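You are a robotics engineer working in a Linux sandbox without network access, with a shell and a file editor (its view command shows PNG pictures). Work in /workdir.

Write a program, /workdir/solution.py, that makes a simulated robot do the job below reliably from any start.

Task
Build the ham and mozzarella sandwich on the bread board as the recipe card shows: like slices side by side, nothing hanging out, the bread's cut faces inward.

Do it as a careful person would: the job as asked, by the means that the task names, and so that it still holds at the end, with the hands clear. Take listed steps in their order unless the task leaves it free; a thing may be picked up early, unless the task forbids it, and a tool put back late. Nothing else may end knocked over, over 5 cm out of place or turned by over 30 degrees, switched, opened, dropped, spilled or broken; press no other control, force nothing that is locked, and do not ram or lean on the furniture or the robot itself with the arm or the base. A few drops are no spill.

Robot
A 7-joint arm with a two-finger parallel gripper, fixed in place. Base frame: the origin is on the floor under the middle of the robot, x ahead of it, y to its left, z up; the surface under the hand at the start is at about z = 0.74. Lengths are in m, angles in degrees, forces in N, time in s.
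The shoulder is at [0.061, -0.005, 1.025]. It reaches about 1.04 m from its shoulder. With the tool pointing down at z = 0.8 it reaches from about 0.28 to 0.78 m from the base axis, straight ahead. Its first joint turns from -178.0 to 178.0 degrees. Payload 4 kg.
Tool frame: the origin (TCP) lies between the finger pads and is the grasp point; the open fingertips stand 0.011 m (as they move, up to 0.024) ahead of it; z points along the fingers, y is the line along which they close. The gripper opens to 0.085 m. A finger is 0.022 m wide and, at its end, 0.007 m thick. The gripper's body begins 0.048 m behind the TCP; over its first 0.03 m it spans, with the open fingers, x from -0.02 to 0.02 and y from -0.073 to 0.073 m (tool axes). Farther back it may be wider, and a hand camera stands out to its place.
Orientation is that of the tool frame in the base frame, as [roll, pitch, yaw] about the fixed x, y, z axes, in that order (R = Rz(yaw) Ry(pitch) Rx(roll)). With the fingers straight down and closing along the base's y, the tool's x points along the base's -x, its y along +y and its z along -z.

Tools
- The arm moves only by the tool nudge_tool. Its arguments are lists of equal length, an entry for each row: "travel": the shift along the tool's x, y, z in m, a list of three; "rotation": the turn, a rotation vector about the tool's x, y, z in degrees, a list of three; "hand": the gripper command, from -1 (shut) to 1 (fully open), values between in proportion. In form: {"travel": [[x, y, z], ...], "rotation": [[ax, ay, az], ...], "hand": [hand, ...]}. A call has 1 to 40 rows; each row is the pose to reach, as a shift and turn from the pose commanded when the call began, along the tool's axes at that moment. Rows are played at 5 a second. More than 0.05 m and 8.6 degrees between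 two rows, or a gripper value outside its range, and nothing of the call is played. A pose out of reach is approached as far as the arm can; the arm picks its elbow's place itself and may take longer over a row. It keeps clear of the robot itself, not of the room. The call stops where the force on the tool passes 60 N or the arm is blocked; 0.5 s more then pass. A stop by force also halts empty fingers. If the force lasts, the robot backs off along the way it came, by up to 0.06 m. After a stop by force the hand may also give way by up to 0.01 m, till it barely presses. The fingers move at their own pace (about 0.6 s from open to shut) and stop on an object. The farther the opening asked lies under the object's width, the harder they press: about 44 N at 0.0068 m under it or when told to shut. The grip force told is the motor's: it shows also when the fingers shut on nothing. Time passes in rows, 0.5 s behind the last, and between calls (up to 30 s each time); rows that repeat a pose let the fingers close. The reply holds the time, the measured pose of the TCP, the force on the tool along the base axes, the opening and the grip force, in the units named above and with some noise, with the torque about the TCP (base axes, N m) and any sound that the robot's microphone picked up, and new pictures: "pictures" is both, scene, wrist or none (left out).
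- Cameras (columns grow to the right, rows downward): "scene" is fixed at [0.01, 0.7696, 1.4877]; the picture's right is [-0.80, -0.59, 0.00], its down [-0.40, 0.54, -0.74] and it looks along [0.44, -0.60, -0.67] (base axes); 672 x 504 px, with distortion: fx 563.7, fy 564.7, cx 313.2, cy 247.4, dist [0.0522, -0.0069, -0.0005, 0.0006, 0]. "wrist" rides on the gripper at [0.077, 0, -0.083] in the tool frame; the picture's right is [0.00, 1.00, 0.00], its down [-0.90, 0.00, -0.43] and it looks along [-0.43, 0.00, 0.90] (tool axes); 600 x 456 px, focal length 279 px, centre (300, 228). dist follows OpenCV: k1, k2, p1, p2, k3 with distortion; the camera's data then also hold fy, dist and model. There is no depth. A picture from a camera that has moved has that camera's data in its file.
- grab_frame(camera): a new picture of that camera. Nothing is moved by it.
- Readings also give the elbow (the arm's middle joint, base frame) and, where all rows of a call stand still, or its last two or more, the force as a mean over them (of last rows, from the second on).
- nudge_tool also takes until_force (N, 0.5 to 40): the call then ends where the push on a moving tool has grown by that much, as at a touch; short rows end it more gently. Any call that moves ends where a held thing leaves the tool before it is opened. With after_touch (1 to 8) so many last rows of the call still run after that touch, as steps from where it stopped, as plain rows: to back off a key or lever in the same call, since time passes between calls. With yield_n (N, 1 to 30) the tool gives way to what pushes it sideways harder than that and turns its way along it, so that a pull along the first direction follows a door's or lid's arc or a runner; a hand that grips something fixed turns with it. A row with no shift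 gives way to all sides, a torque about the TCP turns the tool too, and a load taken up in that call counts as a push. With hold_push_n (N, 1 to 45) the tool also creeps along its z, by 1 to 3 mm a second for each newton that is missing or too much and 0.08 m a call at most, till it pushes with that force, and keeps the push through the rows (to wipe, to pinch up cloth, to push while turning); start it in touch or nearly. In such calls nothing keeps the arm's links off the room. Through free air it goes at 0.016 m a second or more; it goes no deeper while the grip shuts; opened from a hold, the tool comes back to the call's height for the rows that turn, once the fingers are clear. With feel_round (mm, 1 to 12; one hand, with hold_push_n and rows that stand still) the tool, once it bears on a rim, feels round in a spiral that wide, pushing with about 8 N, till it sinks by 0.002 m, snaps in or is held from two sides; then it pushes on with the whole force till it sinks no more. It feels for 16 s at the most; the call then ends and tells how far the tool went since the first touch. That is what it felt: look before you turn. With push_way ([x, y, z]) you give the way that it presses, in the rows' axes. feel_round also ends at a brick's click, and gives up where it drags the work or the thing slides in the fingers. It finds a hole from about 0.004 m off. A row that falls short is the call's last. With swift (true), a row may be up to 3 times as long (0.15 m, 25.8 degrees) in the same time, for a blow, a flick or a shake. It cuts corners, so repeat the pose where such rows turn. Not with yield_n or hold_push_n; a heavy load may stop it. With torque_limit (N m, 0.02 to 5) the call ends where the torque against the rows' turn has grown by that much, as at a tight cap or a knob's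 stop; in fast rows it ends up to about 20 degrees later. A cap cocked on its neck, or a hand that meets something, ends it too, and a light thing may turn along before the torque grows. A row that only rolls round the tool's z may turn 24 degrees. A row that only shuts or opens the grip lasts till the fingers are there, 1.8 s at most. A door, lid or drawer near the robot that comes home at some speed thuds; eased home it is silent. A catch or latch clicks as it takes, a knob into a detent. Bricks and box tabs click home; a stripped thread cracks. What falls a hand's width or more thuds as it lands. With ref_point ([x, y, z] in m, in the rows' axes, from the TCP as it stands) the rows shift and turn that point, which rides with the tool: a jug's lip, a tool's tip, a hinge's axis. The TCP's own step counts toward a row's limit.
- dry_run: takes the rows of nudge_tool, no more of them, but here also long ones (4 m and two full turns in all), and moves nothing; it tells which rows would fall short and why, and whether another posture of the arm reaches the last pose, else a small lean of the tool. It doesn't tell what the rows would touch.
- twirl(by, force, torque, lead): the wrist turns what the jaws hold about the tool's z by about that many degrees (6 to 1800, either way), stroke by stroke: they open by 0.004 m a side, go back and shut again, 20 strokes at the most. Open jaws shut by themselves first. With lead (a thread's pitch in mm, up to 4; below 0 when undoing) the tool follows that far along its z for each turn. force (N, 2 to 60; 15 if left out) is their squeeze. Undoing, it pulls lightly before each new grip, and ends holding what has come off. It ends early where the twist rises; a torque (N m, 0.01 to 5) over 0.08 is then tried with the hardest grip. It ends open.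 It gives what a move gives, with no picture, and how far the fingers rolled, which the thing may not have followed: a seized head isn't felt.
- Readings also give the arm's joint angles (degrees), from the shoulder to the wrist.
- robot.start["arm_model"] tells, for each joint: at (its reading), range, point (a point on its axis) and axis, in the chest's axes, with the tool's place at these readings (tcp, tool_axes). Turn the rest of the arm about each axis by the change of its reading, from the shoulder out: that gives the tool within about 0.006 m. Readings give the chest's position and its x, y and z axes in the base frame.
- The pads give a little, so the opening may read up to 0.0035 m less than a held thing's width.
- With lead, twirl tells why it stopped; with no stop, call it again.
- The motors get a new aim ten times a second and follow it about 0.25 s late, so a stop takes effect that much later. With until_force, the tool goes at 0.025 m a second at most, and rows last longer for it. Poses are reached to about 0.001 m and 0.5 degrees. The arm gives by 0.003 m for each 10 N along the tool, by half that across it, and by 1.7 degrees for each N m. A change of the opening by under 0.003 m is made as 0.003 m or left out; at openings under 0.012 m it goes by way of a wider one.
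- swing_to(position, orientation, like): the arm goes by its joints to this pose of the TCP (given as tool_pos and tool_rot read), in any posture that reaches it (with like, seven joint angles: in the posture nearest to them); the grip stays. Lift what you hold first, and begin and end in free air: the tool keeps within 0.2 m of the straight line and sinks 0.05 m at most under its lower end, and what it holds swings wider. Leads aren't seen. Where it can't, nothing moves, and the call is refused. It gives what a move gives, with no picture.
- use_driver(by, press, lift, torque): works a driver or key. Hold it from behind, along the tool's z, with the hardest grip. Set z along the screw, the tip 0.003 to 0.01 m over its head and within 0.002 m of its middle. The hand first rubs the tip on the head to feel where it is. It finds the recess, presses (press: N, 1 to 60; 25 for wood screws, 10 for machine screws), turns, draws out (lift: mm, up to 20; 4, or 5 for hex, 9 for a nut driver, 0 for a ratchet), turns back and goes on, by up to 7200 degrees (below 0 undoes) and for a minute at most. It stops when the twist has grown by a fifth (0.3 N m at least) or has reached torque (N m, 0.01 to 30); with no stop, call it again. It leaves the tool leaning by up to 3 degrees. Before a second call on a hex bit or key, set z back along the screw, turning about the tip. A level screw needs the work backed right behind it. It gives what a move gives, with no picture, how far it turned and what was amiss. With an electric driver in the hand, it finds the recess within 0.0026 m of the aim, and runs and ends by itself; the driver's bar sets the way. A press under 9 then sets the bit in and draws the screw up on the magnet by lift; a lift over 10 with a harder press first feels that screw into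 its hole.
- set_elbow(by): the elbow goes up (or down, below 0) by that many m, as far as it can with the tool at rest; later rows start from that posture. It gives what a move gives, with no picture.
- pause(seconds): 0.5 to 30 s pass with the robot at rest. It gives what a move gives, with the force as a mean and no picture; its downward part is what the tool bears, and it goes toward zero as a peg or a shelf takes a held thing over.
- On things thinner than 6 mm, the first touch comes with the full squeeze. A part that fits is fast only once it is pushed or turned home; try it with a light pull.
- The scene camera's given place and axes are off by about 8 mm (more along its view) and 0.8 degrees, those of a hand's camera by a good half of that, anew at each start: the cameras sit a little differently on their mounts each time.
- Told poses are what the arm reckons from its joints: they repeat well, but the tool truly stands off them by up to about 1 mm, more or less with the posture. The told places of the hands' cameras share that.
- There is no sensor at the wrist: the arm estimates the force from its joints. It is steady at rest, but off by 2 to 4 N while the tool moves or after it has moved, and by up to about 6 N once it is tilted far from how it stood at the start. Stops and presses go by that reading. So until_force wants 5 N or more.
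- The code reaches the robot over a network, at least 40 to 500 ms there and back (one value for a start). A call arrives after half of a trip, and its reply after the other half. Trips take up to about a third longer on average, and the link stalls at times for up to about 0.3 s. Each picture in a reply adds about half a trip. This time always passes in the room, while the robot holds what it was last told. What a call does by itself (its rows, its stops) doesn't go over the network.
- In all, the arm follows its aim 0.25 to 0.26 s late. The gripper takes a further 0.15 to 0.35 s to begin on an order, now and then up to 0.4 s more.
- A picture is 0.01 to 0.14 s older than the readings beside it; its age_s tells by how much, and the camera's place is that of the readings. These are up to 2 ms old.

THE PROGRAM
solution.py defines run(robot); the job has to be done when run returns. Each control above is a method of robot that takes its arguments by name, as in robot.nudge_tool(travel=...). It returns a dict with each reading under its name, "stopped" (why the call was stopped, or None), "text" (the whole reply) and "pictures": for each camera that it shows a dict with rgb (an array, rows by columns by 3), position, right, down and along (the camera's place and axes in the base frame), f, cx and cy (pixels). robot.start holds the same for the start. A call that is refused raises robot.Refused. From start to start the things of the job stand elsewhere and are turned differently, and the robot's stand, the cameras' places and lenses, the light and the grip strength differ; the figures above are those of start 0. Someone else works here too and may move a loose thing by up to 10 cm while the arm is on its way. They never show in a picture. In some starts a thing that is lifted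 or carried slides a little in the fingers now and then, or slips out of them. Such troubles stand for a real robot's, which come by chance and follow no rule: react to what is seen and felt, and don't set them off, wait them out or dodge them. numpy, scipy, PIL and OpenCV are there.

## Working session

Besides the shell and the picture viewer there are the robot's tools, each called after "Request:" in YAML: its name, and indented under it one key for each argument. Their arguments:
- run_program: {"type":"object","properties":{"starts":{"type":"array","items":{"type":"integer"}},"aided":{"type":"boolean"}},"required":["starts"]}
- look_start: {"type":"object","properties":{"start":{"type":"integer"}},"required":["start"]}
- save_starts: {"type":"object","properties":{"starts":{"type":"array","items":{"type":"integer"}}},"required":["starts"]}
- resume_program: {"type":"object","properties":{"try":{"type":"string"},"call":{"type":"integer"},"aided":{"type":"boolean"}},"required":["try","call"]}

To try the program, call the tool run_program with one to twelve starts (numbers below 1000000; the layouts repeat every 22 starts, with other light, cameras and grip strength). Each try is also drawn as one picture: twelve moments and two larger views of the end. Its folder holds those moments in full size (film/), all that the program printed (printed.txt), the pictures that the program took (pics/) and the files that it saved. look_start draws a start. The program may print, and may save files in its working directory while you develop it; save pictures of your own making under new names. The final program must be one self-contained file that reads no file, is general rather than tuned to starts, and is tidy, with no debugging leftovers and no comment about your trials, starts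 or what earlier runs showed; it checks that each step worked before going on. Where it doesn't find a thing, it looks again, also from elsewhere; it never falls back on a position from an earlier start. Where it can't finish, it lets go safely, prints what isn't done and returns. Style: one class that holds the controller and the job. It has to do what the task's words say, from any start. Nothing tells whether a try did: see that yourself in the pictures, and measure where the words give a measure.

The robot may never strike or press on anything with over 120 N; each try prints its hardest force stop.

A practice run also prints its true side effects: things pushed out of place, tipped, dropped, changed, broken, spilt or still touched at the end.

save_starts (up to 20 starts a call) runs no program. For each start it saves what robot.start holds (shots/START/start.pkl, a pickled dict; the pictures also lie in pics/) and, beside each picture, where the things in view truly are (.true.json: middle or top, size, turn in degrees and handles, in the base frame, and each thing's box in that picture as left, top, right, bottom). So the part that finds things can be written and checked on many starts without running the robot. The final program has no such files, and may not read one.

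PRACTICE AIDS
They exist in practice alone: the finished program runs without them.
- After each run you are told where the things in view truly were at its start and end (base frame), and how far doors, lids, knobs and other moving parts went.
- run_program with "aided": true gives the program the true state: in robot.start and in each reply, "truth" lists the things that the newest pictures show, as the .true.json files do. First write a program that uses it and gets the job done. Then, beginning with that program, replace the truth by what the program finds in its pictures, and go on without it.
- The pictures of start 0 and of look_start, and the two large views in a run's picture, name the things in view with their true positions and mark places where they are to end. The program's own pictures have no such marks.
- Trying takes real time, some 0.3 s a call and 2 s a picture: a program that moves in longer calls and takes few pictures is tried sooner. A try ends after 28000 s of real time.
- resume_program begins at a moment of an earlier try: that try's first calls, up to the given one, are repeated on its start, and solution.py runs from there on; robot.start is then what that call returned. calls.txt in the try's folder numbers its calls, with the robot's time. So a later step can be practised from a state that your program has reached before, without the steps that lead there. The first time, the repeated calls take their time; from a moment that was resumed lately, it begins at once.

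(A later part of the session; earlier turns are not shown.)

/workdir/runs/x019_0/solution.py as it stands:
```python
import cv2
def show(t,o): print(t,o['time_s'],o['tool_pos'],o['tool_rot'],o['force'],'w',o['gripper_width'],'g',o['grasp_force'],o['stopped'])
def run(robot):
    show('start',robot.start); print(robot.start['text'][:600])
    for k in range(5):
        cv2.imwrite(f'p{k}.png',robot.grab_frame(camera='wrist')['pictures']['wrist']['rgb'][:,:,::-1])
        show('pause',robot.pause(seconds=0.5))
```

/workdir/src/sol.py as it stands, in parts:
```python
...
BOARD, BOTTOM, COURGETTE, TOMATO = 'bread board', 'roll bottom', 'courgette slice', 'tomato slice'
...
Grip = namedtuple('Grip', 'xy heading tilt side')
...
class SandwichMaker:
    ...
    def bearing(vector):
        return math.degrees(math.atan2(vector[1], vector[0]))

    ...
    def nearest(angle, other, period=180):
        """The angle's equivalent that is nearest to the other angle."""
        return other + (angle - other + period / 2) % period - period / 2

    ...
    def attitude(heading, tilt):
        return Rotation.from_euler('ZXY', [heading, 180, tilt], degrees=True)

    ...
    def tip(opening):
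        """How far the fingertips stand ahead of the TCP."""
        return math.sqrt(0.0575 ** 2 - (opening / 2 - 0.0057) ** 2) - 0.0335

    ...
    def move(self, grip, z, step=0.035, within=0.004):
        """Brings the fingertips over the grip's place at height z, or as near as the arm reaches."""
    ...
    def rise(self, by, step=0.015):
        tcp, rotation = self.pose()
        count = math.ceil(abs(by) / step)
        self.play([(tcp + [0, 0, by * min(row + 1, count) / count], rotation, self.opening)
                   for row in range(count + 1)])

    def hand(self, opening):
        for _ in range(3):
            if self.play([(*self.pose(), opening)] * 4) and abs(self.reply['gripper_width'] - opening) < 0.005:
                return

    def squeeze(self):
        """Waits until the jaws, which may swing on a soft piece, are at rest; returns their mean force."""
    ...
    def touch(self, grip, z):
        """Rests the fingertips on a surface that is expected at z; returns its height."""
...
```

```bash
cd /workdir; for i in 2 3 4 5 6; do echo "--- g$i"; grep -v "^$" exp/g$i.py | cut -c1-170 | head -14; done; for d in runs/02[2-6]*; do echo $d; head -c 1300 $d/printed.txt; echo; done
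```

```text
--- g2
def run(robot):
    s=SandwichMaker(robot); s.opening=0.062
    def h(w,n=2):
        s.play([(*s.pose(),w/1000)]*n); r=s.reply
        return r['gripper_width']*1000,r['grasp_force'],bool(r['stopped'])
    W=47.7
    c=np.array([.659,.5443]); floor=.7441
    for along,tilt,tips in [(0,22,.001),(-.004,22,.001),(-.008,22,.001),(0,28,.001),(0,22,.0),(0,22,.0025),(0.004,26,.001),(0,34,.001)]:
        g=Grip(c+along*s.way(79),79,tilt,0)
        h(58); s.move(g,floor+.006); s.move(g,floor+tips+.001,within=.0007)
        print('CONF',along,tilt,tips,'W',W,end=': ')
        for d in (1.2,1.2,1.7,1.7,2.2,2.2):
            h(W+8); w,f,l=h(W-d,5)
            print('%.1f>%.1f/%.1f%s'%(W-d,w,f,'L' if l else ''),end=' ')
--- g3
def run(robot):
    s=SandwichMaker(robot); s.opening=0.066
    s.rise(.1); g=Grip(np.array([.469,-.076]),4,0,0)
    s.move(g,.85); s.move(g,.76); s.move(g,.7441+.0035,within=.0007)
    def rd():
        r=s.reply; return '%.1f/%.1f%s'%(r['gripper_width']*1000-T,r['grasp_force'],'L' if r['stopped'] else '')
    def pause(t): s.reply=robot.pause(seconds=t)
    p,R=s.pose(); T=44.5
    def rows(ws,dz): return [(p+[dz*(1 if i%2 else -1),0,0],R,w/1000) for i,w in enumerate(ws)]
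    for name,ws,dz in [('still4',[T]*4,0),('still1',[T],0),('move1',[T],.0006),('move6',[T]*6,.0006),('ramp',list(np.linspace(55,T,10)),.0006)]:
        print(name,end=': ')
        for k in range(8):
            s.hand(.056); t=s.reply['time_s']
            if not dz: p,R=s.pose()
--- g4
def run(robot):
    s=SandwichMaker(robot); s.opening=0.066
    s.rise(.1); g=Grip(np.array([.469,-.076]),4,0,0)
    s.move(g,.85)
    o=robot.grab_frame(camera='wrist'); print(list(o), o['text'][:300])
    o=robot.dry_run(travel=[[0,0,0]],rotation=[[0,0,0]],hand=[0]); print(list(o), o['text'][:300])
    def rd(r):
        return '%.1f:%.1f/%.1f%s'%(r['time_s']-t,r['gripper_width']*1000-T,r['grasp_force'],'L' if r['stopped'] else '')
    for z,T in ((.79,44.5),(.7441+.0035,44.5)):
        s.hand(.066); s.move(g,z+.005); s.move(g,z,within=.0007)
        p,R=s.pose()
        for n in (1,2,3,4,5):
            print(z,n,end=': ')
            for k in range(5):
--- g5
def run(robot):
    s=SandwichMaker(robot); s.opening=0.062
    p,R=s.pose()
    def rd(r):
        return '%.1f/%.1f%s'%(r['gripper_width']*1000-T,r['grasp_force'],'L' if r['stopped'] else '')
    for T in np.arange(47.8,45.9,-.2):
        print('%.1f'%T,end=': ')
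        for up in (3.2,3.2,3.2,12,12,12):
            s.play([(p,R,(T+12)/1000)])
            if up<12: s.play([(p,R,(T+up)/1000)])
            s.play([(p,R,T/1000)]); a=[rd(s.reply)]
            for j in range(2): s.reply=robot.pause(seconds=.5); a.append(rd(s.reply))
            print('[%s]'%' '.join(a),end=' ')
        print()
--- g6
def run(robot):
    s=SandwichMaker(robot); s.opening=0.062
    def rd(r):
        return '%.1f/%.1f%s'%(r['gripper_width']*1000-T,r['grasp_force'],'L' if r['stopped'] else '')
    def truth(name,xy):
        t=min((t for t in robot.grab_frame(camera='wrist')['truth'] if t['name']==name),key=lambda t:np.hypot(*(t['centre'][:2]-xy)))
        return t
    for name,xy,h,tilt,floor,Ts in [(COURGETTE,(.659,.5445),79,22,.7441,[47.3,47.1,46.9]),(TOP,(.575,.561),79,8,.7441,[58,57,56,55,54,53]),(BOTTOM,(.584,.237),86,0,.756,[
            (TOMATO,(.469,-.076),4,0,.7441,[47.5,47,46.5,46,45.5]),(MOZZARELLA,(.54,-.063),100,0,.7441,[50.5,50,49.5,49,48.5,48])]:
        H=HANDLING[name]; g=Grip(np.array(xy),h,tilt,0)
        if name!=COURGETTE:
            s.rise(.07); s.opening=H.wide; s.move(g,.83); s.move(g,.79)
        print(name)
        for T in Ts:
runs/022_start7
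CONF 0 22 0.001 W 47.7: 46.5>46.4/3.3 46.5>47.3/0.8L [W 45.6] 43.9>44.3/2.1 43.9>44.0/0.0L [W 44.2] 42.0>40.5/5.3L [W 40.7] 38.5>39.7/3.4 
CONF -0.004 22 0.001 W 40.699999999999974: 39.5>40.0/1.7 39.5>40.5/1.0 39.0>37.5/10.3L [W 40.0] 38.3>39.2/1.9 37.8>38.9/2.4 37.8>38.9/2.2 
CONF -0.008 22 0.001 W 39.99999999999997: 38.8>39.7/1.4 38.8>39.2/2.2 38.3>38.3/0.2 [W 40.0] 38.3>38.9/1.4 37.8>38.9/2.1 37.8>38.9/1.4 
CONF 0 28 0.001 W 39.99999999999997: 38.8>39.2/1.0 38.8>39.7/1.3 38.3>39.2/1.9 38.3>39.2/0.6 37.8>37.3/5.7L [W 39.3] 37.1>38.1/0.9L [W 38.6] 
CONF 0 22 0.0 W 38.599999999999966: 37.4>38.1/2.2 37.4>38.1/2.7 36.9>37.5/2.9 36.9>37.5/2.0L [W 37.9] 35.7>36.7/4.1 35.7>36.7/3.4 
CONF 0 22 0.0025 W 37.89999999999996: 36.7>37.5/1.9 36.7>37.3/2.1L [W 37.9] 36.2>37.3/1.7 36.2>37.3/2.5 35.7>36.7/2.2L [W 37.9] 35.7>36.7/2.8L [W 37.2] 
CONF 0.004 26 0.001 W 37.19999999999996: 36.0>36.7/2.8L [W 37.2] 36.0>36.7/0.5L [W 37.2] 35.5>36.5/2.7 35.5>36.5/2.9 35.0>35.9/4.3 35.0>35.9/2.9 
CONF 0 34 0.001 W 37.19999999999996: 36.0>36.7/2.1 36.0>39.2/2.8L [W 37.2] 35.5>36.5/2.2 35.5>36.5/2.4 35.0>35.1/0.1L [W 37.2] 35.0>35.9/4.5 

runs/023_start7
still4: [2.8s 3.6/2.0L -1.0/2.7 -1.0/2.9] [2.0s 0.6/1.5 0.6/1.7 0.6/2.3] [2.2s 1.1/1.0L 0.6/1.5 1.1/1.8] [2.4s 1.1/1.4L 0.6/1.1 0.6/1.3] [2.6s 1.1/1.5L 0.6/1.5 0.6/1.1] [2.0s 0.6/1.8 0.6/1.8 0.6/1.7] [2.2s 1.1/2.2L 0.6/1.3 0.6/0.8] [2.2s 0.6/1.1L 0.6/1.4 0.6/1.4] 
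still1: [2.2s 0.6/1.2L 1.1/0.9 1.1/1.3] [1.2s 0.6/2.6 0.6/1.5 0.6/1.3] [1.5s -3.2/16.2 0.6/1.0 0.6/1.6] [2.3s 1.1/1.6L 0.6/1.1 0.6/0.5] [2.3s 2.8/5.6L 0.3/1.7 0.3/2.2] [1.5s 0.6/2.9 0.6/1.7 0.6/1.0] [2.7s 1.1/1.4L 0.6/1.1 0.6/1.7] [2.2s 0.6/1.2L 0.6/0.8 0.6/1.9] 
move1: [2.3s 1.1/1.3L 0.6/1.2 0.6/1.4] [1.7s 0.6/1.9 0.3/1.4 0.3/1.4] [1.7s -0.2/3.0 -0.2/1.6 -0.2/1.3] [1.6s 0.6/2.3 0.3/1.6 0.3/1.4] [1.6s -3.7/14.1 0.6/1.2 0.6/1.4] [1.6s -0.2/2.6 -0.2/1.7 -0.2/2.6] [1.6s 0.3/1.9 0.3/1.2 0.3/1.5] [1.6s -2.4/19.0 0.6/1.6 0.6/1.0] 
move6: [2.3s 1.4/1.4L 1.9/5.7 0.6/1.8] [2.1s -0.2/2.0 -0.2/2.1 -0.2/2.5] [2.4s 0.3/6.3L -3.2/5.0 0.6/1.1] [2.2s -1.0/2.2 -1.0/2.7 -1.0/2.0] [2.1s 0.6/2.0 0.6/1.8 0.6/2.1] [2.2s 0.3/1.2 0.3/1.2 0.3/1.7] [2.3s 1.4/3.9L 0.6/1.2 0.6/0.6] [2.1s -0.5/0.5 -0.5/1.8 -0.5/1.9] 
ramp: [3.4s 1.4/2.1L 1.1/1.5 1.1/1.3] [2.9s -1.0/2.8 -1.0/2.3 -1.0/2.1] [2.9s -2.9/16.9 0.6/0.9 0.6/1.2] [2.9s -0.5/1.6 -0.5/1.7 -0.5/1.4] [2.9s 0.3/1.8 0.3/2.4 0.3/1.5] [3.6s 1.1/0.6L 1.1/0.9 1.1/0.8] [2.9s 0.3/2.1 -0.2/1.6 -0.2/2.2] 
runs/024_start7
['stopped', 'text', 'taken', 'pictures'] taken
['stopped', 'text', 'every row is in reach', 'pictures'] every row is in reach
0.79 1: [1.6:0.3/0.1 2.9:0.3/0.1 4.3:0.3/0.1] [1.6:0.3/0.1 3.0:0.3/0.0 4.4:0.3/0.1] [1.6:0.3/0.2 3.0:0.3/0.0 4.4:0.3/0.1] [1.6:0.3/0.0 3.0:0.3/0.1 4.4:0.3/0.0] [1.6:0.3/0.1 3.0:0.3/0.1 4.4:0.3/0.1] 
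0.79 2: [1.3:0.3/0.1 2.7:0.3/0.1 4.1:0.3/0.1] [1.8:0.3/0.0 3.2:0.3/0.1 4.5:0.3/0.1] [1.3:0.3/0.0 2.6:0.3/0.1 4.0:0.3/0.0] [1.3:0.3/0.1 2.6:0.3/0.0 4.0:0.3/0.1] [1.2:0.3/0.0 2.6:0.3/0.1 4.0:0.3/0.0] 
0.79 3: [1.5:0.3/0.0 2.9:0.3/0.1 4.3:0.3/0.0] [1.4:0.3/0.1 2.8:0.3/0.0 4.2:0.3/0.0] [1.5:0.3/0.1 2.9:0.3/0.1 4.3:0.3/0.1] [1.5:0.3/0.0 2.8:0.3/0.1 4.2:0.3/0.0] [1.7:0.3/0.1 3.0:0.3/0.1 4.4:0.3/0.1] 
0.79 4: [1.7:0.3/0.0 3.1:0.3/0.1 4.4:0.3/0.1] [1.7:0.3/0.0 3.1:0.3/0.1 4.5:0.3/0.1] [1.7:0.3/0.1 3.1:0.3/0.1 4.5:0.3/0.0] [1.7:0.3/0.0 3.1:0.3/0.1 4.5:0.3/0.0] [1.7:0.3/0.0 3.1:0.3/0.1 4.5:0.3/0.0] 
0.79 5: [1.9:0.3/0.1 3.3:0.3/0.1 4.6:0.3/0.1] [1.9:0.3/0.0 3.3:0.3/0.1 4.7:0.3/0.0] [1.9:0.3/0.1 3.3:0.3/0.1 4.7:0.3/0.0] [1.8:0.3/0.0 3.2:0.3/0.1 4.6:0.3/0.0] [1.8:0.3/0.0 3.2:0.3/0.1 4.6:0.3/0.0] 
0.7475999999999999 1: [1.8:3.6/0.5 3.2:1.9/0.3 4.5:-0.5/1.9] [1.7:-4.8/12.4 3.1:0.6/1.4 4.4:0.6/1.1] [1.6:-1.0/23.1 2.9:0.3/8.1 4.4:-1.3/20.3] [1.6:-2.9/17.1 2.9:0.6/2.0 4.3:0.6/2
runs/025_start7
47.8: [0.3/0.0 0.3/0.0 0.3/0.1] [0.3/0.4 0.3/0.0 0.3/0.1] [0.3/0.0 0.3/0.1 0.3/0.1] [0.3/0.1 0.3/0.1 0.3/0.1] [0.3/0.0 0.3/0.6 0.3/0.5] [0.3/0.2 0.3/0.0 0.3/0.0] 
47.6: [0.5/0.4 0.5/0.0 0.5/0.0] [0.5/0.2 0.5/0.1 0.5/0.1] [0.5/0.1 0.5/0.1 0.5/0.0] [0.5/0.0 0.5/0.1 0.5/0.1] [0.5/0.1 0.5/0.1 0.5/0.1] [0.5/0.0 0.5/0.1 0.5/0.1] 
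47.4: [0.1/1.1 0.1/1.2 0.1/0.7] [0.7/0.7 0.1/0.6 0.7/0.9] [0.7/0.3 0.7/0.4 0.7/0.5] [0.7/0.0 0.7/0.0 0.7/0.0] [0.7/0.2 0.7/0.0 0.7/0.1] [0.7/0.0 0.7/0.1 0.7/0.2] 
47.2: [0.3/1.6 0.3/1.0 0.3/0.7] [0.3/0.5 0.3/0.9 0.3/0.9] [0.9/0.5 0.9/0.2 0.9/0.8] [0.1/1.3 0.1/1.0 0.1/1.0] [0.3/1.0 0.3/0.5 0.3/0.5] [0.9/1.0 0.9/0.4 0.9/1.1] 
47.0: [0.3/1.2 0.3/0.7 0.3/1.2] [0.5/0.9 0.5/1.0 0.5/0.9] [1.1/0.8 1.1/0.8 1.1/0.8] [0.3/0.4 0.3/1.0 0.3/1.0] [0.5/0.8 0.5/0.9 0.5/0.7] [0.5/0.6 0.5/0.4 0.5/0.5] 
46.8: [0.5/0.9 0.5/1.3 0.5/1.6] [0.7/0.4 0.7/1.0 0.7/0.6] [1.3/0.8 1.3/1.0 0.7/1.0] [0.5/0.9 0.5/1.2 0.5/0.9] [0.7/0.7 0.7/0.8 0.7/0.5] [0.7/1.2 0.7/1.4 1.3/0.9] 
46.6: [0.7/0.9 0.7/1.0 0.7/1.1] [0.9/1.1 0.9/1.0 0.9/0.9] [0.7/2.0 0.7/1.7 0.7/1.9] [0.9/1.2 0.9/1.1 0.9/0.8] [0.7/1.8 0.7/1.5 0.7/1.1] [0.7/1.2 0.9/0.9 0.9/1.0] 
46.4: [0.9/1.0 0.9/1.8 0.9/1.6] [0.0/3.9 0.0/3.8 0.0/3.6] [1.1/0.1 0.0/0.0 0.0/0.1] [0.0/0.1 0.0/0.0 0.0/0.0] [0.0/0.1 0.0/0.1 0.0/0.1] [0.0/0.0 0.0/0.1 0.0/0.
runs/026_start7
courgette slice
 47.3: [0.2/1.4 0.2/1.5] [0.8/1.2 0.8/0.9] [0.8/0.5 0.8/0.1] held [ -1.  -0. -50.] 0 0.8/0.2 
 47.1: [0.2/1.5 0.4/0.9] [1.0/1.2 0.4/1.1] [1.0/0.0 1.0/0.9] held [ 0. -1.  0.] 0 1.0/0.9 
 46.9: [0.6/0.7 0.6/1.1] [0.6/0.7 1.2/0.7] [0.4/1.2 0.4/1.5] held [ 0. -1. -1.] 0 0.4/0.5 
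roll top
 58.0: [0.3/0.5 0.3/0.9] [0.9/0.1 0.9/1.0] [0.9/0.3 0.9/0.4] held [  0.  -1. -49.] 0 0.9/0.1 
 57.0: [0.5/0.3L 0.5/1.0] [-7.0/7.5 0.2/1.1] [-1.1/1.5 -1.1/0.9] held [ -2.   5. -49.] 0 1.3/0.0 lost
 56.0: [-0.1/1.7 -0.1/2.0] [0.4/1.7 0.4/1.9] [-0.4/1.5 -0.4/2.5] held [  1.   0. -49.] 0 -1.2/0.0 lost
 55.0: [0.1/3.2 -0.2/2.8] [0.6/1.7 0.6/1.2] [-0.2/2.2 -0.2/2.4] held [ -1.  -2. -49.] 0 -1.3/0.1 lost
 54.0: [-0.8/3.0 -0.8/3.2] [0.8/1.8 0.8/1.9] [-0.8/3.6 -0.8/2.3] held [-2. -2. -0.] 1 -1.1/1.9 
 53.0: [-1.4/4.4 -1.4/3.9] [-0.1/5.9 -0.6/5.1] [-5.5/9.6 1.0/2.3] held [  3.  -4. -49.] 0 0.2/0.1 lost
roll bottom
 58.0: [0.9/0.0L 1.1/0.4] [0.3/0.4 0.3/0.2] [-7.2/6.9 0.9/0.3] held [-1.  1.  2.] 0 0.9/0.3 lost
 57.0: [-0.3/1.4 -0.3/1.1] [-0.6/1.7 -0.6/1.4] [-0.6/1.7 -0.6/1.2] held [0. 0. 1.] 1 -0.6/0.5 
 56.0: [0.7/0.8 0.7/1.7] [-0.4/1.7 -0.4/1.3] [-0.4/1.7 -0.4/1.5] held [0. 0. 3.] 0 -0.4/0.7 
 55.0: [-1.0/2.1 -1.0/2.2] [-0.7/2.7 -0.7/2.0] [0.9/1.4 0.9/1.8] held [0. 1. 2.] 1 0.9/1.0 
 54.0: [-0
```

```bash
cd /workdir; grep -A14 "^tomato" runs/026_start7/printed.txt | cut -c1-150; for d in runs/03[015]_*; do echo -n "${d#runs/}: "; grep "close_on True" $d/dev.txt | awk '$5>0.040 && $5<0.0465 {printf "%s/%s ",$5*1000,$7}'; grep -c "STOP hand<close_on" $d/dev.txt; done
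```

```text
tomato slice
 47.5: [0.8/1.7 0.8/1.5] [0.0/2.7 -0.2/1.8] [0.6/1.1 0.6/1.4] held [0. 0. 2.] 3 0.0/0.6 
 47.0: [0.3/2.9 0.3/1.8] [1.1/2.3 1.1/1.8] [0.5/2.2 0.5/1.6] held [1. 0. 1.] 0 0.3/1.0 
 46.5: [0.2/3.2 -0.1/1.9] [0.8/1.6 0.8/1.5] [0.8/2.7 0.2/2.4] held [0. 0. 2.] 1 -0.1/1.0 
 46.0: [0.7/1.7L 0.4/1.1] [-0.9/2.3 -0.9/2.8] [1.3/2.5 0.7/1.0] held [ 2. -1.  1.] 2 0.7/0.7 
 45.5: [0.9/4.2 0.4/2.6] [0.9/2.3 0.9/2.2] [0.9/2.3 0.9/2.3] held [-1.  0.  1.] 1 0.4/1.8 
mozzarella slice
 50.5: [0.8/0.4 0.8/0.2] [0.8/0.2 0.8/0.2] [-1.4/2.0 -1.4/1.9] held [ 0. -5.  1.] None -1.4/1.6 
 50.0: [0.5/5.1 0.0/0.8] [0.5/1.1 0.5/0.9] [0.8/1.3 0.8/1.1] held [-1.  0.  1.] None 0.8/0.6 
 49.5: [1.0/1.4 1.0/1.8] [0.5/2.2 0.5/2.4] [1.0/1.0 1.0/0.5] held [-1.  0.  2.] None 1.0/0.4 
 49.0: [-0.9/2.9 -0.9/3.2] [0.7/2.5 0.7/2.4] [0.7/2.6 0.7/1.9] held [-1. -1.  1.] None 0.1/1.1 
 48.5: [0.6/2.1 0.6/1.7] [-1.0/2.7 -1.0/3.2] [0.6/1.8 0.6/2.2] held [-1. -1.  1.] None 0.6/1.4 
 48.0: [-0.5/5.2 -0.5/4.5] [0.3/2.4 0.3/2.1] [-0.5/3.8 -0.5/3.8] held [-1.  0.  1.] None -0.5/3.6 
030_start1: 46/1.5 45.6/1.5 46/1.3 0
030_start11: 45.1/1.9 45.4/1.7 2
030_start14: 45.6/1.2 45.6/1.6 1
030_start16: 46/1.2 45.6/1.7 2
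030_start5: 45.3/0.8 46/1.4 45.3/2.4 0
030_start7: 44.8/2.0 44.8/1.4 1
031_start10: 45.6/1.5 44.3/2.4 1
031_start12: 45.9/1.6 44.9/1.9 45.9/1.3 45.2/1.7 0
031_start13: 44.9/2.4 45.6/1.3 2
031_start15: 44.8/1.4 44.8/2.6 0
031_start3: 45.6/1.3 45.6/1.2 1
031_start6: 45.2/1.2 45.6/2.3 1
031_start8: 45.4/1.5 45.7/1.9 1
031_start9: 44/2.4 45.9/0.6 1
035_start13: 45.6/1.9 45.6/1.8 1
035_start15: 43.7/3.3 44.8/1.0 1
035_start17: 44.9/1.6 44.9/2.0 0
035_start18: 45.3/1.9 45.5/1.7 1
035_start19: 45.1/1.7 45.6/1.5 0
035_start20: 44.5/2.2 45.1/2.0 1
035_start21: 43.6/3.1 46/0.9 1
035_start6: 45.6/1.7 45.6/0.8 3
```

```bash
cd /workdir; cat > exp/g7.py <<'E'


def run(robot):
    s=SandwichMaker(robot); k=[0]
    T=[t for t in robot.start['truth'] if t['name']==TOMATO]
    def truth(xy):
        o=robot.grab_frame(camera='wrist'); cv2.imwrite('w%03d.png'%k[0],o['pictures']['wrist']['rgb'][:,:,::-1]); k[0]+=1
        return min((t for t in o['truth'] if t['name']==TOMATO),key=lambda t:np.hypot(*(t['centre'][:2]-xy)))
    home = s.attitude(90, 0).as_euler('xyz', degrees=True).tolist()
    s.reply = robot.swing_to(position=[0.52, 0, 1.04], orientation=home, like=[0, 25, 0, 85, 0, 70, 90])
    f=open('o.txt','a'); a,b=(np.array(t['centre'][:2]) for t in T); h=s.nearest(s.bearing(a-b)+90,0)
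    for t,n in zip(T,(.045,.0472)):
        g=Grip(np.array(t['centre'][:2]),h,0,0); s.opening=.066; s.move(g,.775,step=.045,within=.001)
        floor=s.touch(g,.744); print('n',n,end=': ',file=f)
        for rep in range(20):
            s.move(g,floor+.001+s.tip(n)-s.tip(.066),within=.0007); s.lost_at=None
            s.hand(n); F=s.squeeze(); print('%.1f/%.1f%s'%(s.reply['gripper_width']*1000,F,'' if s.lost_at is None else 'L'),end='',file=f)
            if rep%5==0:
                s.move(g,floor+.034,step=.015); s.move(g._replace(xy=g.xy+[.03,.0],heading=h+40),floor+.034,step=.03); s.move(g,floor+.034,step=.03)
                print('[%.1f]'%s.squeeze(),end='',file=f); s.move(g,floor+.0018,step=.005)
            print(end=' ',file=f); s.hand(.066)
        print(file=f); s.rise(.06); truth(g.xy)
    s.rise(.05)
E
cat src/sol.py exp/g7.py > solution.py; python3 -c "import solution"
```

```text
(no output)
```

Request:
run_program:
  starts: [15,21,37]
  aided: true

```text
start 15: the program ran to its end; ended at 430 s after 276 calls; force stops 0; side effects: none; picture: runs/040_start15/film.png
truly, at the start (base frame, m): roll bottom middle [0.474, 0.444, 0.753], turned -86.0 degrees; courgette slice middle [0.644, 0.455, 0.747], turned -86.0 degrees; tomato slice middle [0.452, -0.162, 0.748], turned -36.0 degrees; tomato slice middle [0.46, -0.27, 0.748], turned 14.0 degrees; mozzarella slice middle [0.524, -0.156, 0.749]; mozzarella slice middle [0.533, -0.264, 0.749]; ham slice middle [0.602, -0.151, 0.745], its own corners [[0.572, -0.121, 0.745], [0.577, -0.185, 0.745], [0.632, -0.181, 0.745], [0.627, -0.116, 0.745]], 100% lying open; ham slice middle [0.61, -0.258, 0.745], its own corners [[0.579, -0.228, 0.745], [0.585, -0.292, 0.745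], [0.64, -0.288, 0.745], [0.635, -0.224, 0.745]], 100% lying open; rocket leaf middle [0.671, -0.145, 0.745], its own corners [[0.657, -0.122, 0.745], [0.661, -0.171, 0.745], [0.686, -0.169, 0.745], [0.683, -0.12, 0.745]], 100% lying open; rocket leaf middle [0.68, -0.253, 0.745], its own corners [[0.665, -0.229, 0.746], [0.669, -0.278, 0.746], [0.694, -0.276, 0.746], [0.691, -0.227, 0.746]], 100% lying open; roll top middle [0.559, 0.45, 0.756], turned -86.0 degrees; bread board middle [0.523, 0.117, 0.748], turned -173.0 degrees; blue platter middle [0.569, -0.207, 0.745], turned -86.0 degrees
truly, at the end (base frame, m): roll bottom middle [0.474, 0.444, 0.753], turned -86.0 degrees; courgette slice middle [0.644, 0.455, 0.747], turned -86.0 degrees; tomato slice middle [0.451, -0.162, 0.748], turned -41.0 degrees; tomato slice middle [0.46, -0.27, 0.748], turned 13.0 degrees; mozzarella slice middle [0.524, -0.156, 0.749]; mozzarella slice middle [0.533, -0.264, 0.749]; ham slice middle [0.602, -0.151, 0.745], its own corners [[0.572, -0.121, 0.745], [0.577, -0.185, 0.745], [0.632, -0.181, 0.745], [0.627, -0.116, 0.745]], 100% lying open; ham slice middle [0.61, -0.258, 0.745], its own corners [[0.579, -0.228, 0.745], [0.585, -0.292, 0.745], [0.64, -0.288, 0.745], [0.635, -0.224, 0.745]], 100% lying open; rocket leaf middle [0.671, -0.145, 0.745], its own corners [[0.657, -0.122, 0.745], [0.661, -0.171, 0.745], [0.686, -0.169, 0.745], [0.683, -0.12, 0.745]], 100% lying open; rocket leaf middle [0.68, -0.253, 0.745], its own corners [[0.665, -0.229, 0.746], [0.669, -0.278, 0.746], [0.694, -0.276, 0.746], [0.691, -0.227, 0.746]], 100% lying open; roll top middle [0.559, 0.45, 0.756], turned -86.0 degrees; bread board middle [0.523, 0.117, 0.748], turned -173.0 degrees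; blue platter middle [0.569, -0.207, 0.745], turned -86.0 degrees

start 21: the program ran to its end; ended at 402 s after 280 calls; force stops 0; side effects: none; picture: runs/040_start21/film.png
truly, at the start (base frame, m): roll bottom middle [0.398, 0.498, 0.753], turned -78.0 degrees; courgette slice middle [0.564, 0.533, 0.747], turned -78.0 degrees; tomato slice middle [0.418, -0.028, 0.748], turned -56.0 degrees; tomato slice middle [0.388, -0.132, 0.748], turned -6.0 degrees; mozzarella slice middle [0.487, -0.047, 0.749]; mozzarella slice middle [0.458, -0.151, 0.749]; ham slice middle [0.562, -0.069, 0.745], its own corners [[0.544, -0.03, 0.745], [0.527, -0.092, 0.745], [0.58, -0.107, 0.745], [0.598, -0.045, 0.745]], 100% lying open; ham slice middle [0.533, -0.172, 0.745], its own corners [[0.515, -0.133, 0.745], [0.498, -0.196, 0.745], [0.55, -0.21, 0.745], [0.569, -0.149, 0.745]], 100% lying open; rocket leaf middle [0.629, -0.088, 0.745], its own corners [[0.624, -0.061, 0.745], [0.611, -0.107, 0.745], [0.635, -0.115, 0.745], [0.649, -0.067, 0.745]], 100% lying open; rocket leaf middle [0.6, -0.191, 0.745], its own corners [[0.594, -0.164, 0.746], [0.581, -0.211, 0.746], [0.606, -0.218, 0.746], [0.62, -0.171, 0.746]], 100% lying open; roll top middle [0.481, 0.515, 0.756], turned -78.0 degrees; bread board middle [0.526, 0.216, 0.748], turned 20.0 degrees; blue platter middle [0.512, -0.11, 0.745], turned -106.0 degrees; recipe card middle [0.829, 0.191, 0.873], turned -84.0 degrees
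truly, at the end (base frame, m): courgette slice middle [0.564, 0.533, 0.747], turned -78.0 degrees; tomato slice middle [0.417, -0.028, 0.748], turned -61.0 degrees; tomato slice middle [0.388, -0.132, 0.748], turned -7.0 degrees; mozzarella slice middle [0.487, -0.047, 0.749]; mozzarella slice middle [0.458, -0.151, 0.749]; ham slice middle [0.562, -0.069, 0.745], its own corners [[0.544, -0.03, 0.745], [0.527, -0.092, 0.745], [0.58, -0.107, 0.745], [0.598, -0.045, 0.745]], 100% lying open; ham slice middle [0.533, -0.172, 0.745], its own corners [[0.515, -0.133, 0.745], [0.498, -0.196, 0.745], [0.55, -0.21, 0.745], [0.569, -0.149, 0.745]], 100% lying open; rocket leaf middle [0.63, -0.088, 0.745], its own corners [[0.624, -0.061, 0.745], [0.611, -0.107, 0.745], [0.635, -0.115, 0.745], [0.649, -0.067, 0.745]], 100% lying open; rocket leaf middle [0.6, -0.191, 0.745], its own corners [[0.594, -0.164, 0.746], [0.581, -0.211, 0.746], [0.606, -0.218, 0.746], [0.62, -0.171, 0.746]], 100% lying open; bread board middle [0.526, 0.216, 0.748], turned 20.0 degrees; blue platter middle [0.512, -0.11, 0.745], turned -106.0 degrees

start 37: the program ran to its end; ended at 438 s after 281 calls; force stops 0; side effects: none; picture: runs/040_start37/film.png
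truly, at the start (base frame, m): roll bottom middle [0.475, 0.444, 0.753], turned -86.0 degrees; courgette slice middle [0.644, 0.455, 0.747], turned -86.0 degrees; tomato slice middle [0.452, -0.162, 0.748], turned -36.0 degrees; tomato slice middle [0.46, -0.27, 0.748], turned 14.0 degrees; mozzarella slice middle [0.524, -0.157, 0.749]; mozzarella slice middle [0.533, -0.265, 0.749]; ham slice middle [0.602, -0.151, 0.745], its own corners [[0.572, -0.121, 0.745], [0.577, -0.185, 0.745], [0.632, -0.181, 0.745], [0.627, -0.116, 0.745]], 100% lying open; ham slice middle [0.61, -0.259, 0.745], its own corners [[0.579, -0.228, 0.745], [0.585, -0.292, 0.745], [0.639, -0.288, 0.745], [0.635, -0.224, 0.745]], 100% lying open; rocket leaf middle [0.671, -0.146, 0.745], its own corners [[0.657, -0.122, 0.745], [0.66, -0.171, 0.745], [0.686, -0.169, 0.745], [0.683, -0.12, 0.745]], 100% lying open; rocket leaf middle [0.68, -0.253, 0.745], its own corners [[0.665, -0.229, 0.746], [0.669, -0.278, 0.746], [0.694, -0.277, 0.746], [0.691, -0.228, 0.746]], 100% lying open; roll top middle [0.559, 0.449, 0.756], turned -86.0 degrees; bread board middle [0.523, 0.117, 0.748], turned -173.0 degrees; blue platter middle [0.569, -0.208, 0.745], turned -86.0 degrees; recipe card middle [0.886, 0.224, 0.873], turned -95.0 degrees
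truly, at the end (base frame, m): roll bottom middle [0.475, 0.444, 0.753], turned -86.0 degrees; courgette slice middle [0.644, 0.455, 0.747], turned -86.0 degrees; tomato slice middle [0.453, -0.162, 0.748], turned -41.0 degrees; tomato slice middle [0.461, -0.27, 0.748], turned 13.0 degrees; mozzarella slice middle [0.524, -0.157, 0.749]; mozzarella slice middle [0.533, -0.265, 0.749]; ham slice middle [0.602, -0.151, 0.745], its own corners [[0.572, -0.121, 0.745], [0.577, -0.185, 0.745], [0.632, -0.181, 0.745], [0.627, -0.116, 0.745]], 100% lying open; ham slice middle [0.61, -0.259, 0.745], its own corners [[0.579, -0.228, 0.745], [0.585, -0.292, 0.745], [0.639, -0.288, 0.745], [0.635, -0.224, 0.745]], 100% lying open; rocket leaf middle [0.671, -0.146, 0.745], its own corners [[0.657, -0.122, 0.745], [0.66, -0.171, 0.745], [0.686, -0.169, 0.745], [0.683, -0.12, 0.745]], 100% lying open; rocket leaf middle [0.68, -0.253, 0.745], its own corners [[0.665, -0.229, 0.746], [0.669, -0.278, 0.746], [0.694, -0.277, 0.746], [0.691, -0.228, 0.746]], 100% lying open; roll top middle [0.559, 0.449, 0.756], turned -86.0 degrees; bread board middle [0.523, 0.117, 0.748], turned -173.0 degrees; blue platter middle [0.569, -0.208, 0.745], turned -86.0 degrees
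```

```bash
cd /workdir; for d in runs/040_*; do echo $d; cat $d/o.txt; done; python3 - <<'E'
import glob,cv2,numpy as np
im=[cv2.resize(cv2.imread(f)[150:290,230:370],None,fx=1.6,fy=1.6,interpolation=cv2.INTER_CUBIC) for f in sorted(glob.glob('runs/040_*/w0*.png'))]
cv2.imwrite('my/c.png',np.hstack(im))
E
```

```text
runs/040_start15
n 0.045: 44.8/1.8[2.2] 44.1/2.7 45.5/1.9 44.8/2.4 44.1/2.8 45.5/1.8[1.5] 43.7/2.7 44.4/2.1 45.5/1.4L 45.1/0.9 45.1/1.1[1.0] 44.1/1.2 45.1/0.9 45.8/0.6L 44.4/1.1 45.5/0.9[1.4] 44.1/1.4 45.1/0.9 44.1/1.2 45.1/1.1 
n 0.0472: 47.6/0.7[1.0] 46.5/1.0 47.6/1.0 46.5/1.3 47.6/0.6 47.6/1.0[1.1] 46.5/1.3 47.6/1.0 46.5/0.7 47.6/1.0 45.8/1.2[0.8] 47.3/0.9 47.6/1.0 46.5/1.2 47.6/0.9 45.8/1.2[1.2] 47.6/1.2 47.6/1.0 45.8/1.1 47.6/1.1 
runs/040_start21
n 0.045: 44.0/3.1[2.8] 45.2/1.5L 44.0/2.3 45.2/1.6 44.0/1.8 44.0/2.0[1.7] 45.2/1.4 45.6/1.0L 45.6/1.0L 44.0/1.6 45.2/1.0[0.8] 44.4/1.5 44.0/1.8 44.8/1.5 44.4/1.2 44.8/1.3[0.9] 46.0/1.2L 45.2/1.3 44.4/1.6 44.0/1.1 
n 0.0472: 47.2/1.0[0.7] 47.6/0.8 46.7/1.2 48.0/0.9L 46.4/1.2 46.4/1.4[0.9] 47.6/0.7 48.0/0.6L 46.4/1.2 46.4/1.1 46.0/1.5[1.0] 47.2/1.1 47.6/0.8 46.4/1.2 46.0/1.3 47.6/0.8[0.7] 46.4/1.2 48.0/0.5L 47.2/0.8 47.6/1.2 
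runs/040_start37
n 0.045: 46.0/1.9[1.6] 45.5/1.8 46.0/1.6 45.5/1.7 45.5/2.0 46.0/1.6[1.3] 45.5/1.7 46.0/1.6 45.5/1.7 45.5/5.9 45.5/1.4L[1.3] 46.0/1.6 45.2/1.2 45.5/1.2 45.2/1.5 45.5/1.5[1.0] 45.5/1.4L 45.5/1.4L 45.5/1.4L 45.5/1.7L 
n 0.0472: 47.3/1.0L[1.0] 47.5/1.1 48.0/1.3 46.0/1.5 47.3/1.1 47.5/0.8[1.2] 48.0/1.5 46.0/1.1 47.5/0.9 48.0/0.7 46.0/1.4[1.2] 46.0/1.6 46.0/1.3 47.5/1.2 47.5/1.3 46.0/1.8[1.1] 46.0/1.4 46.0/1.4 47.3/1.2 47.5/0.9 
```

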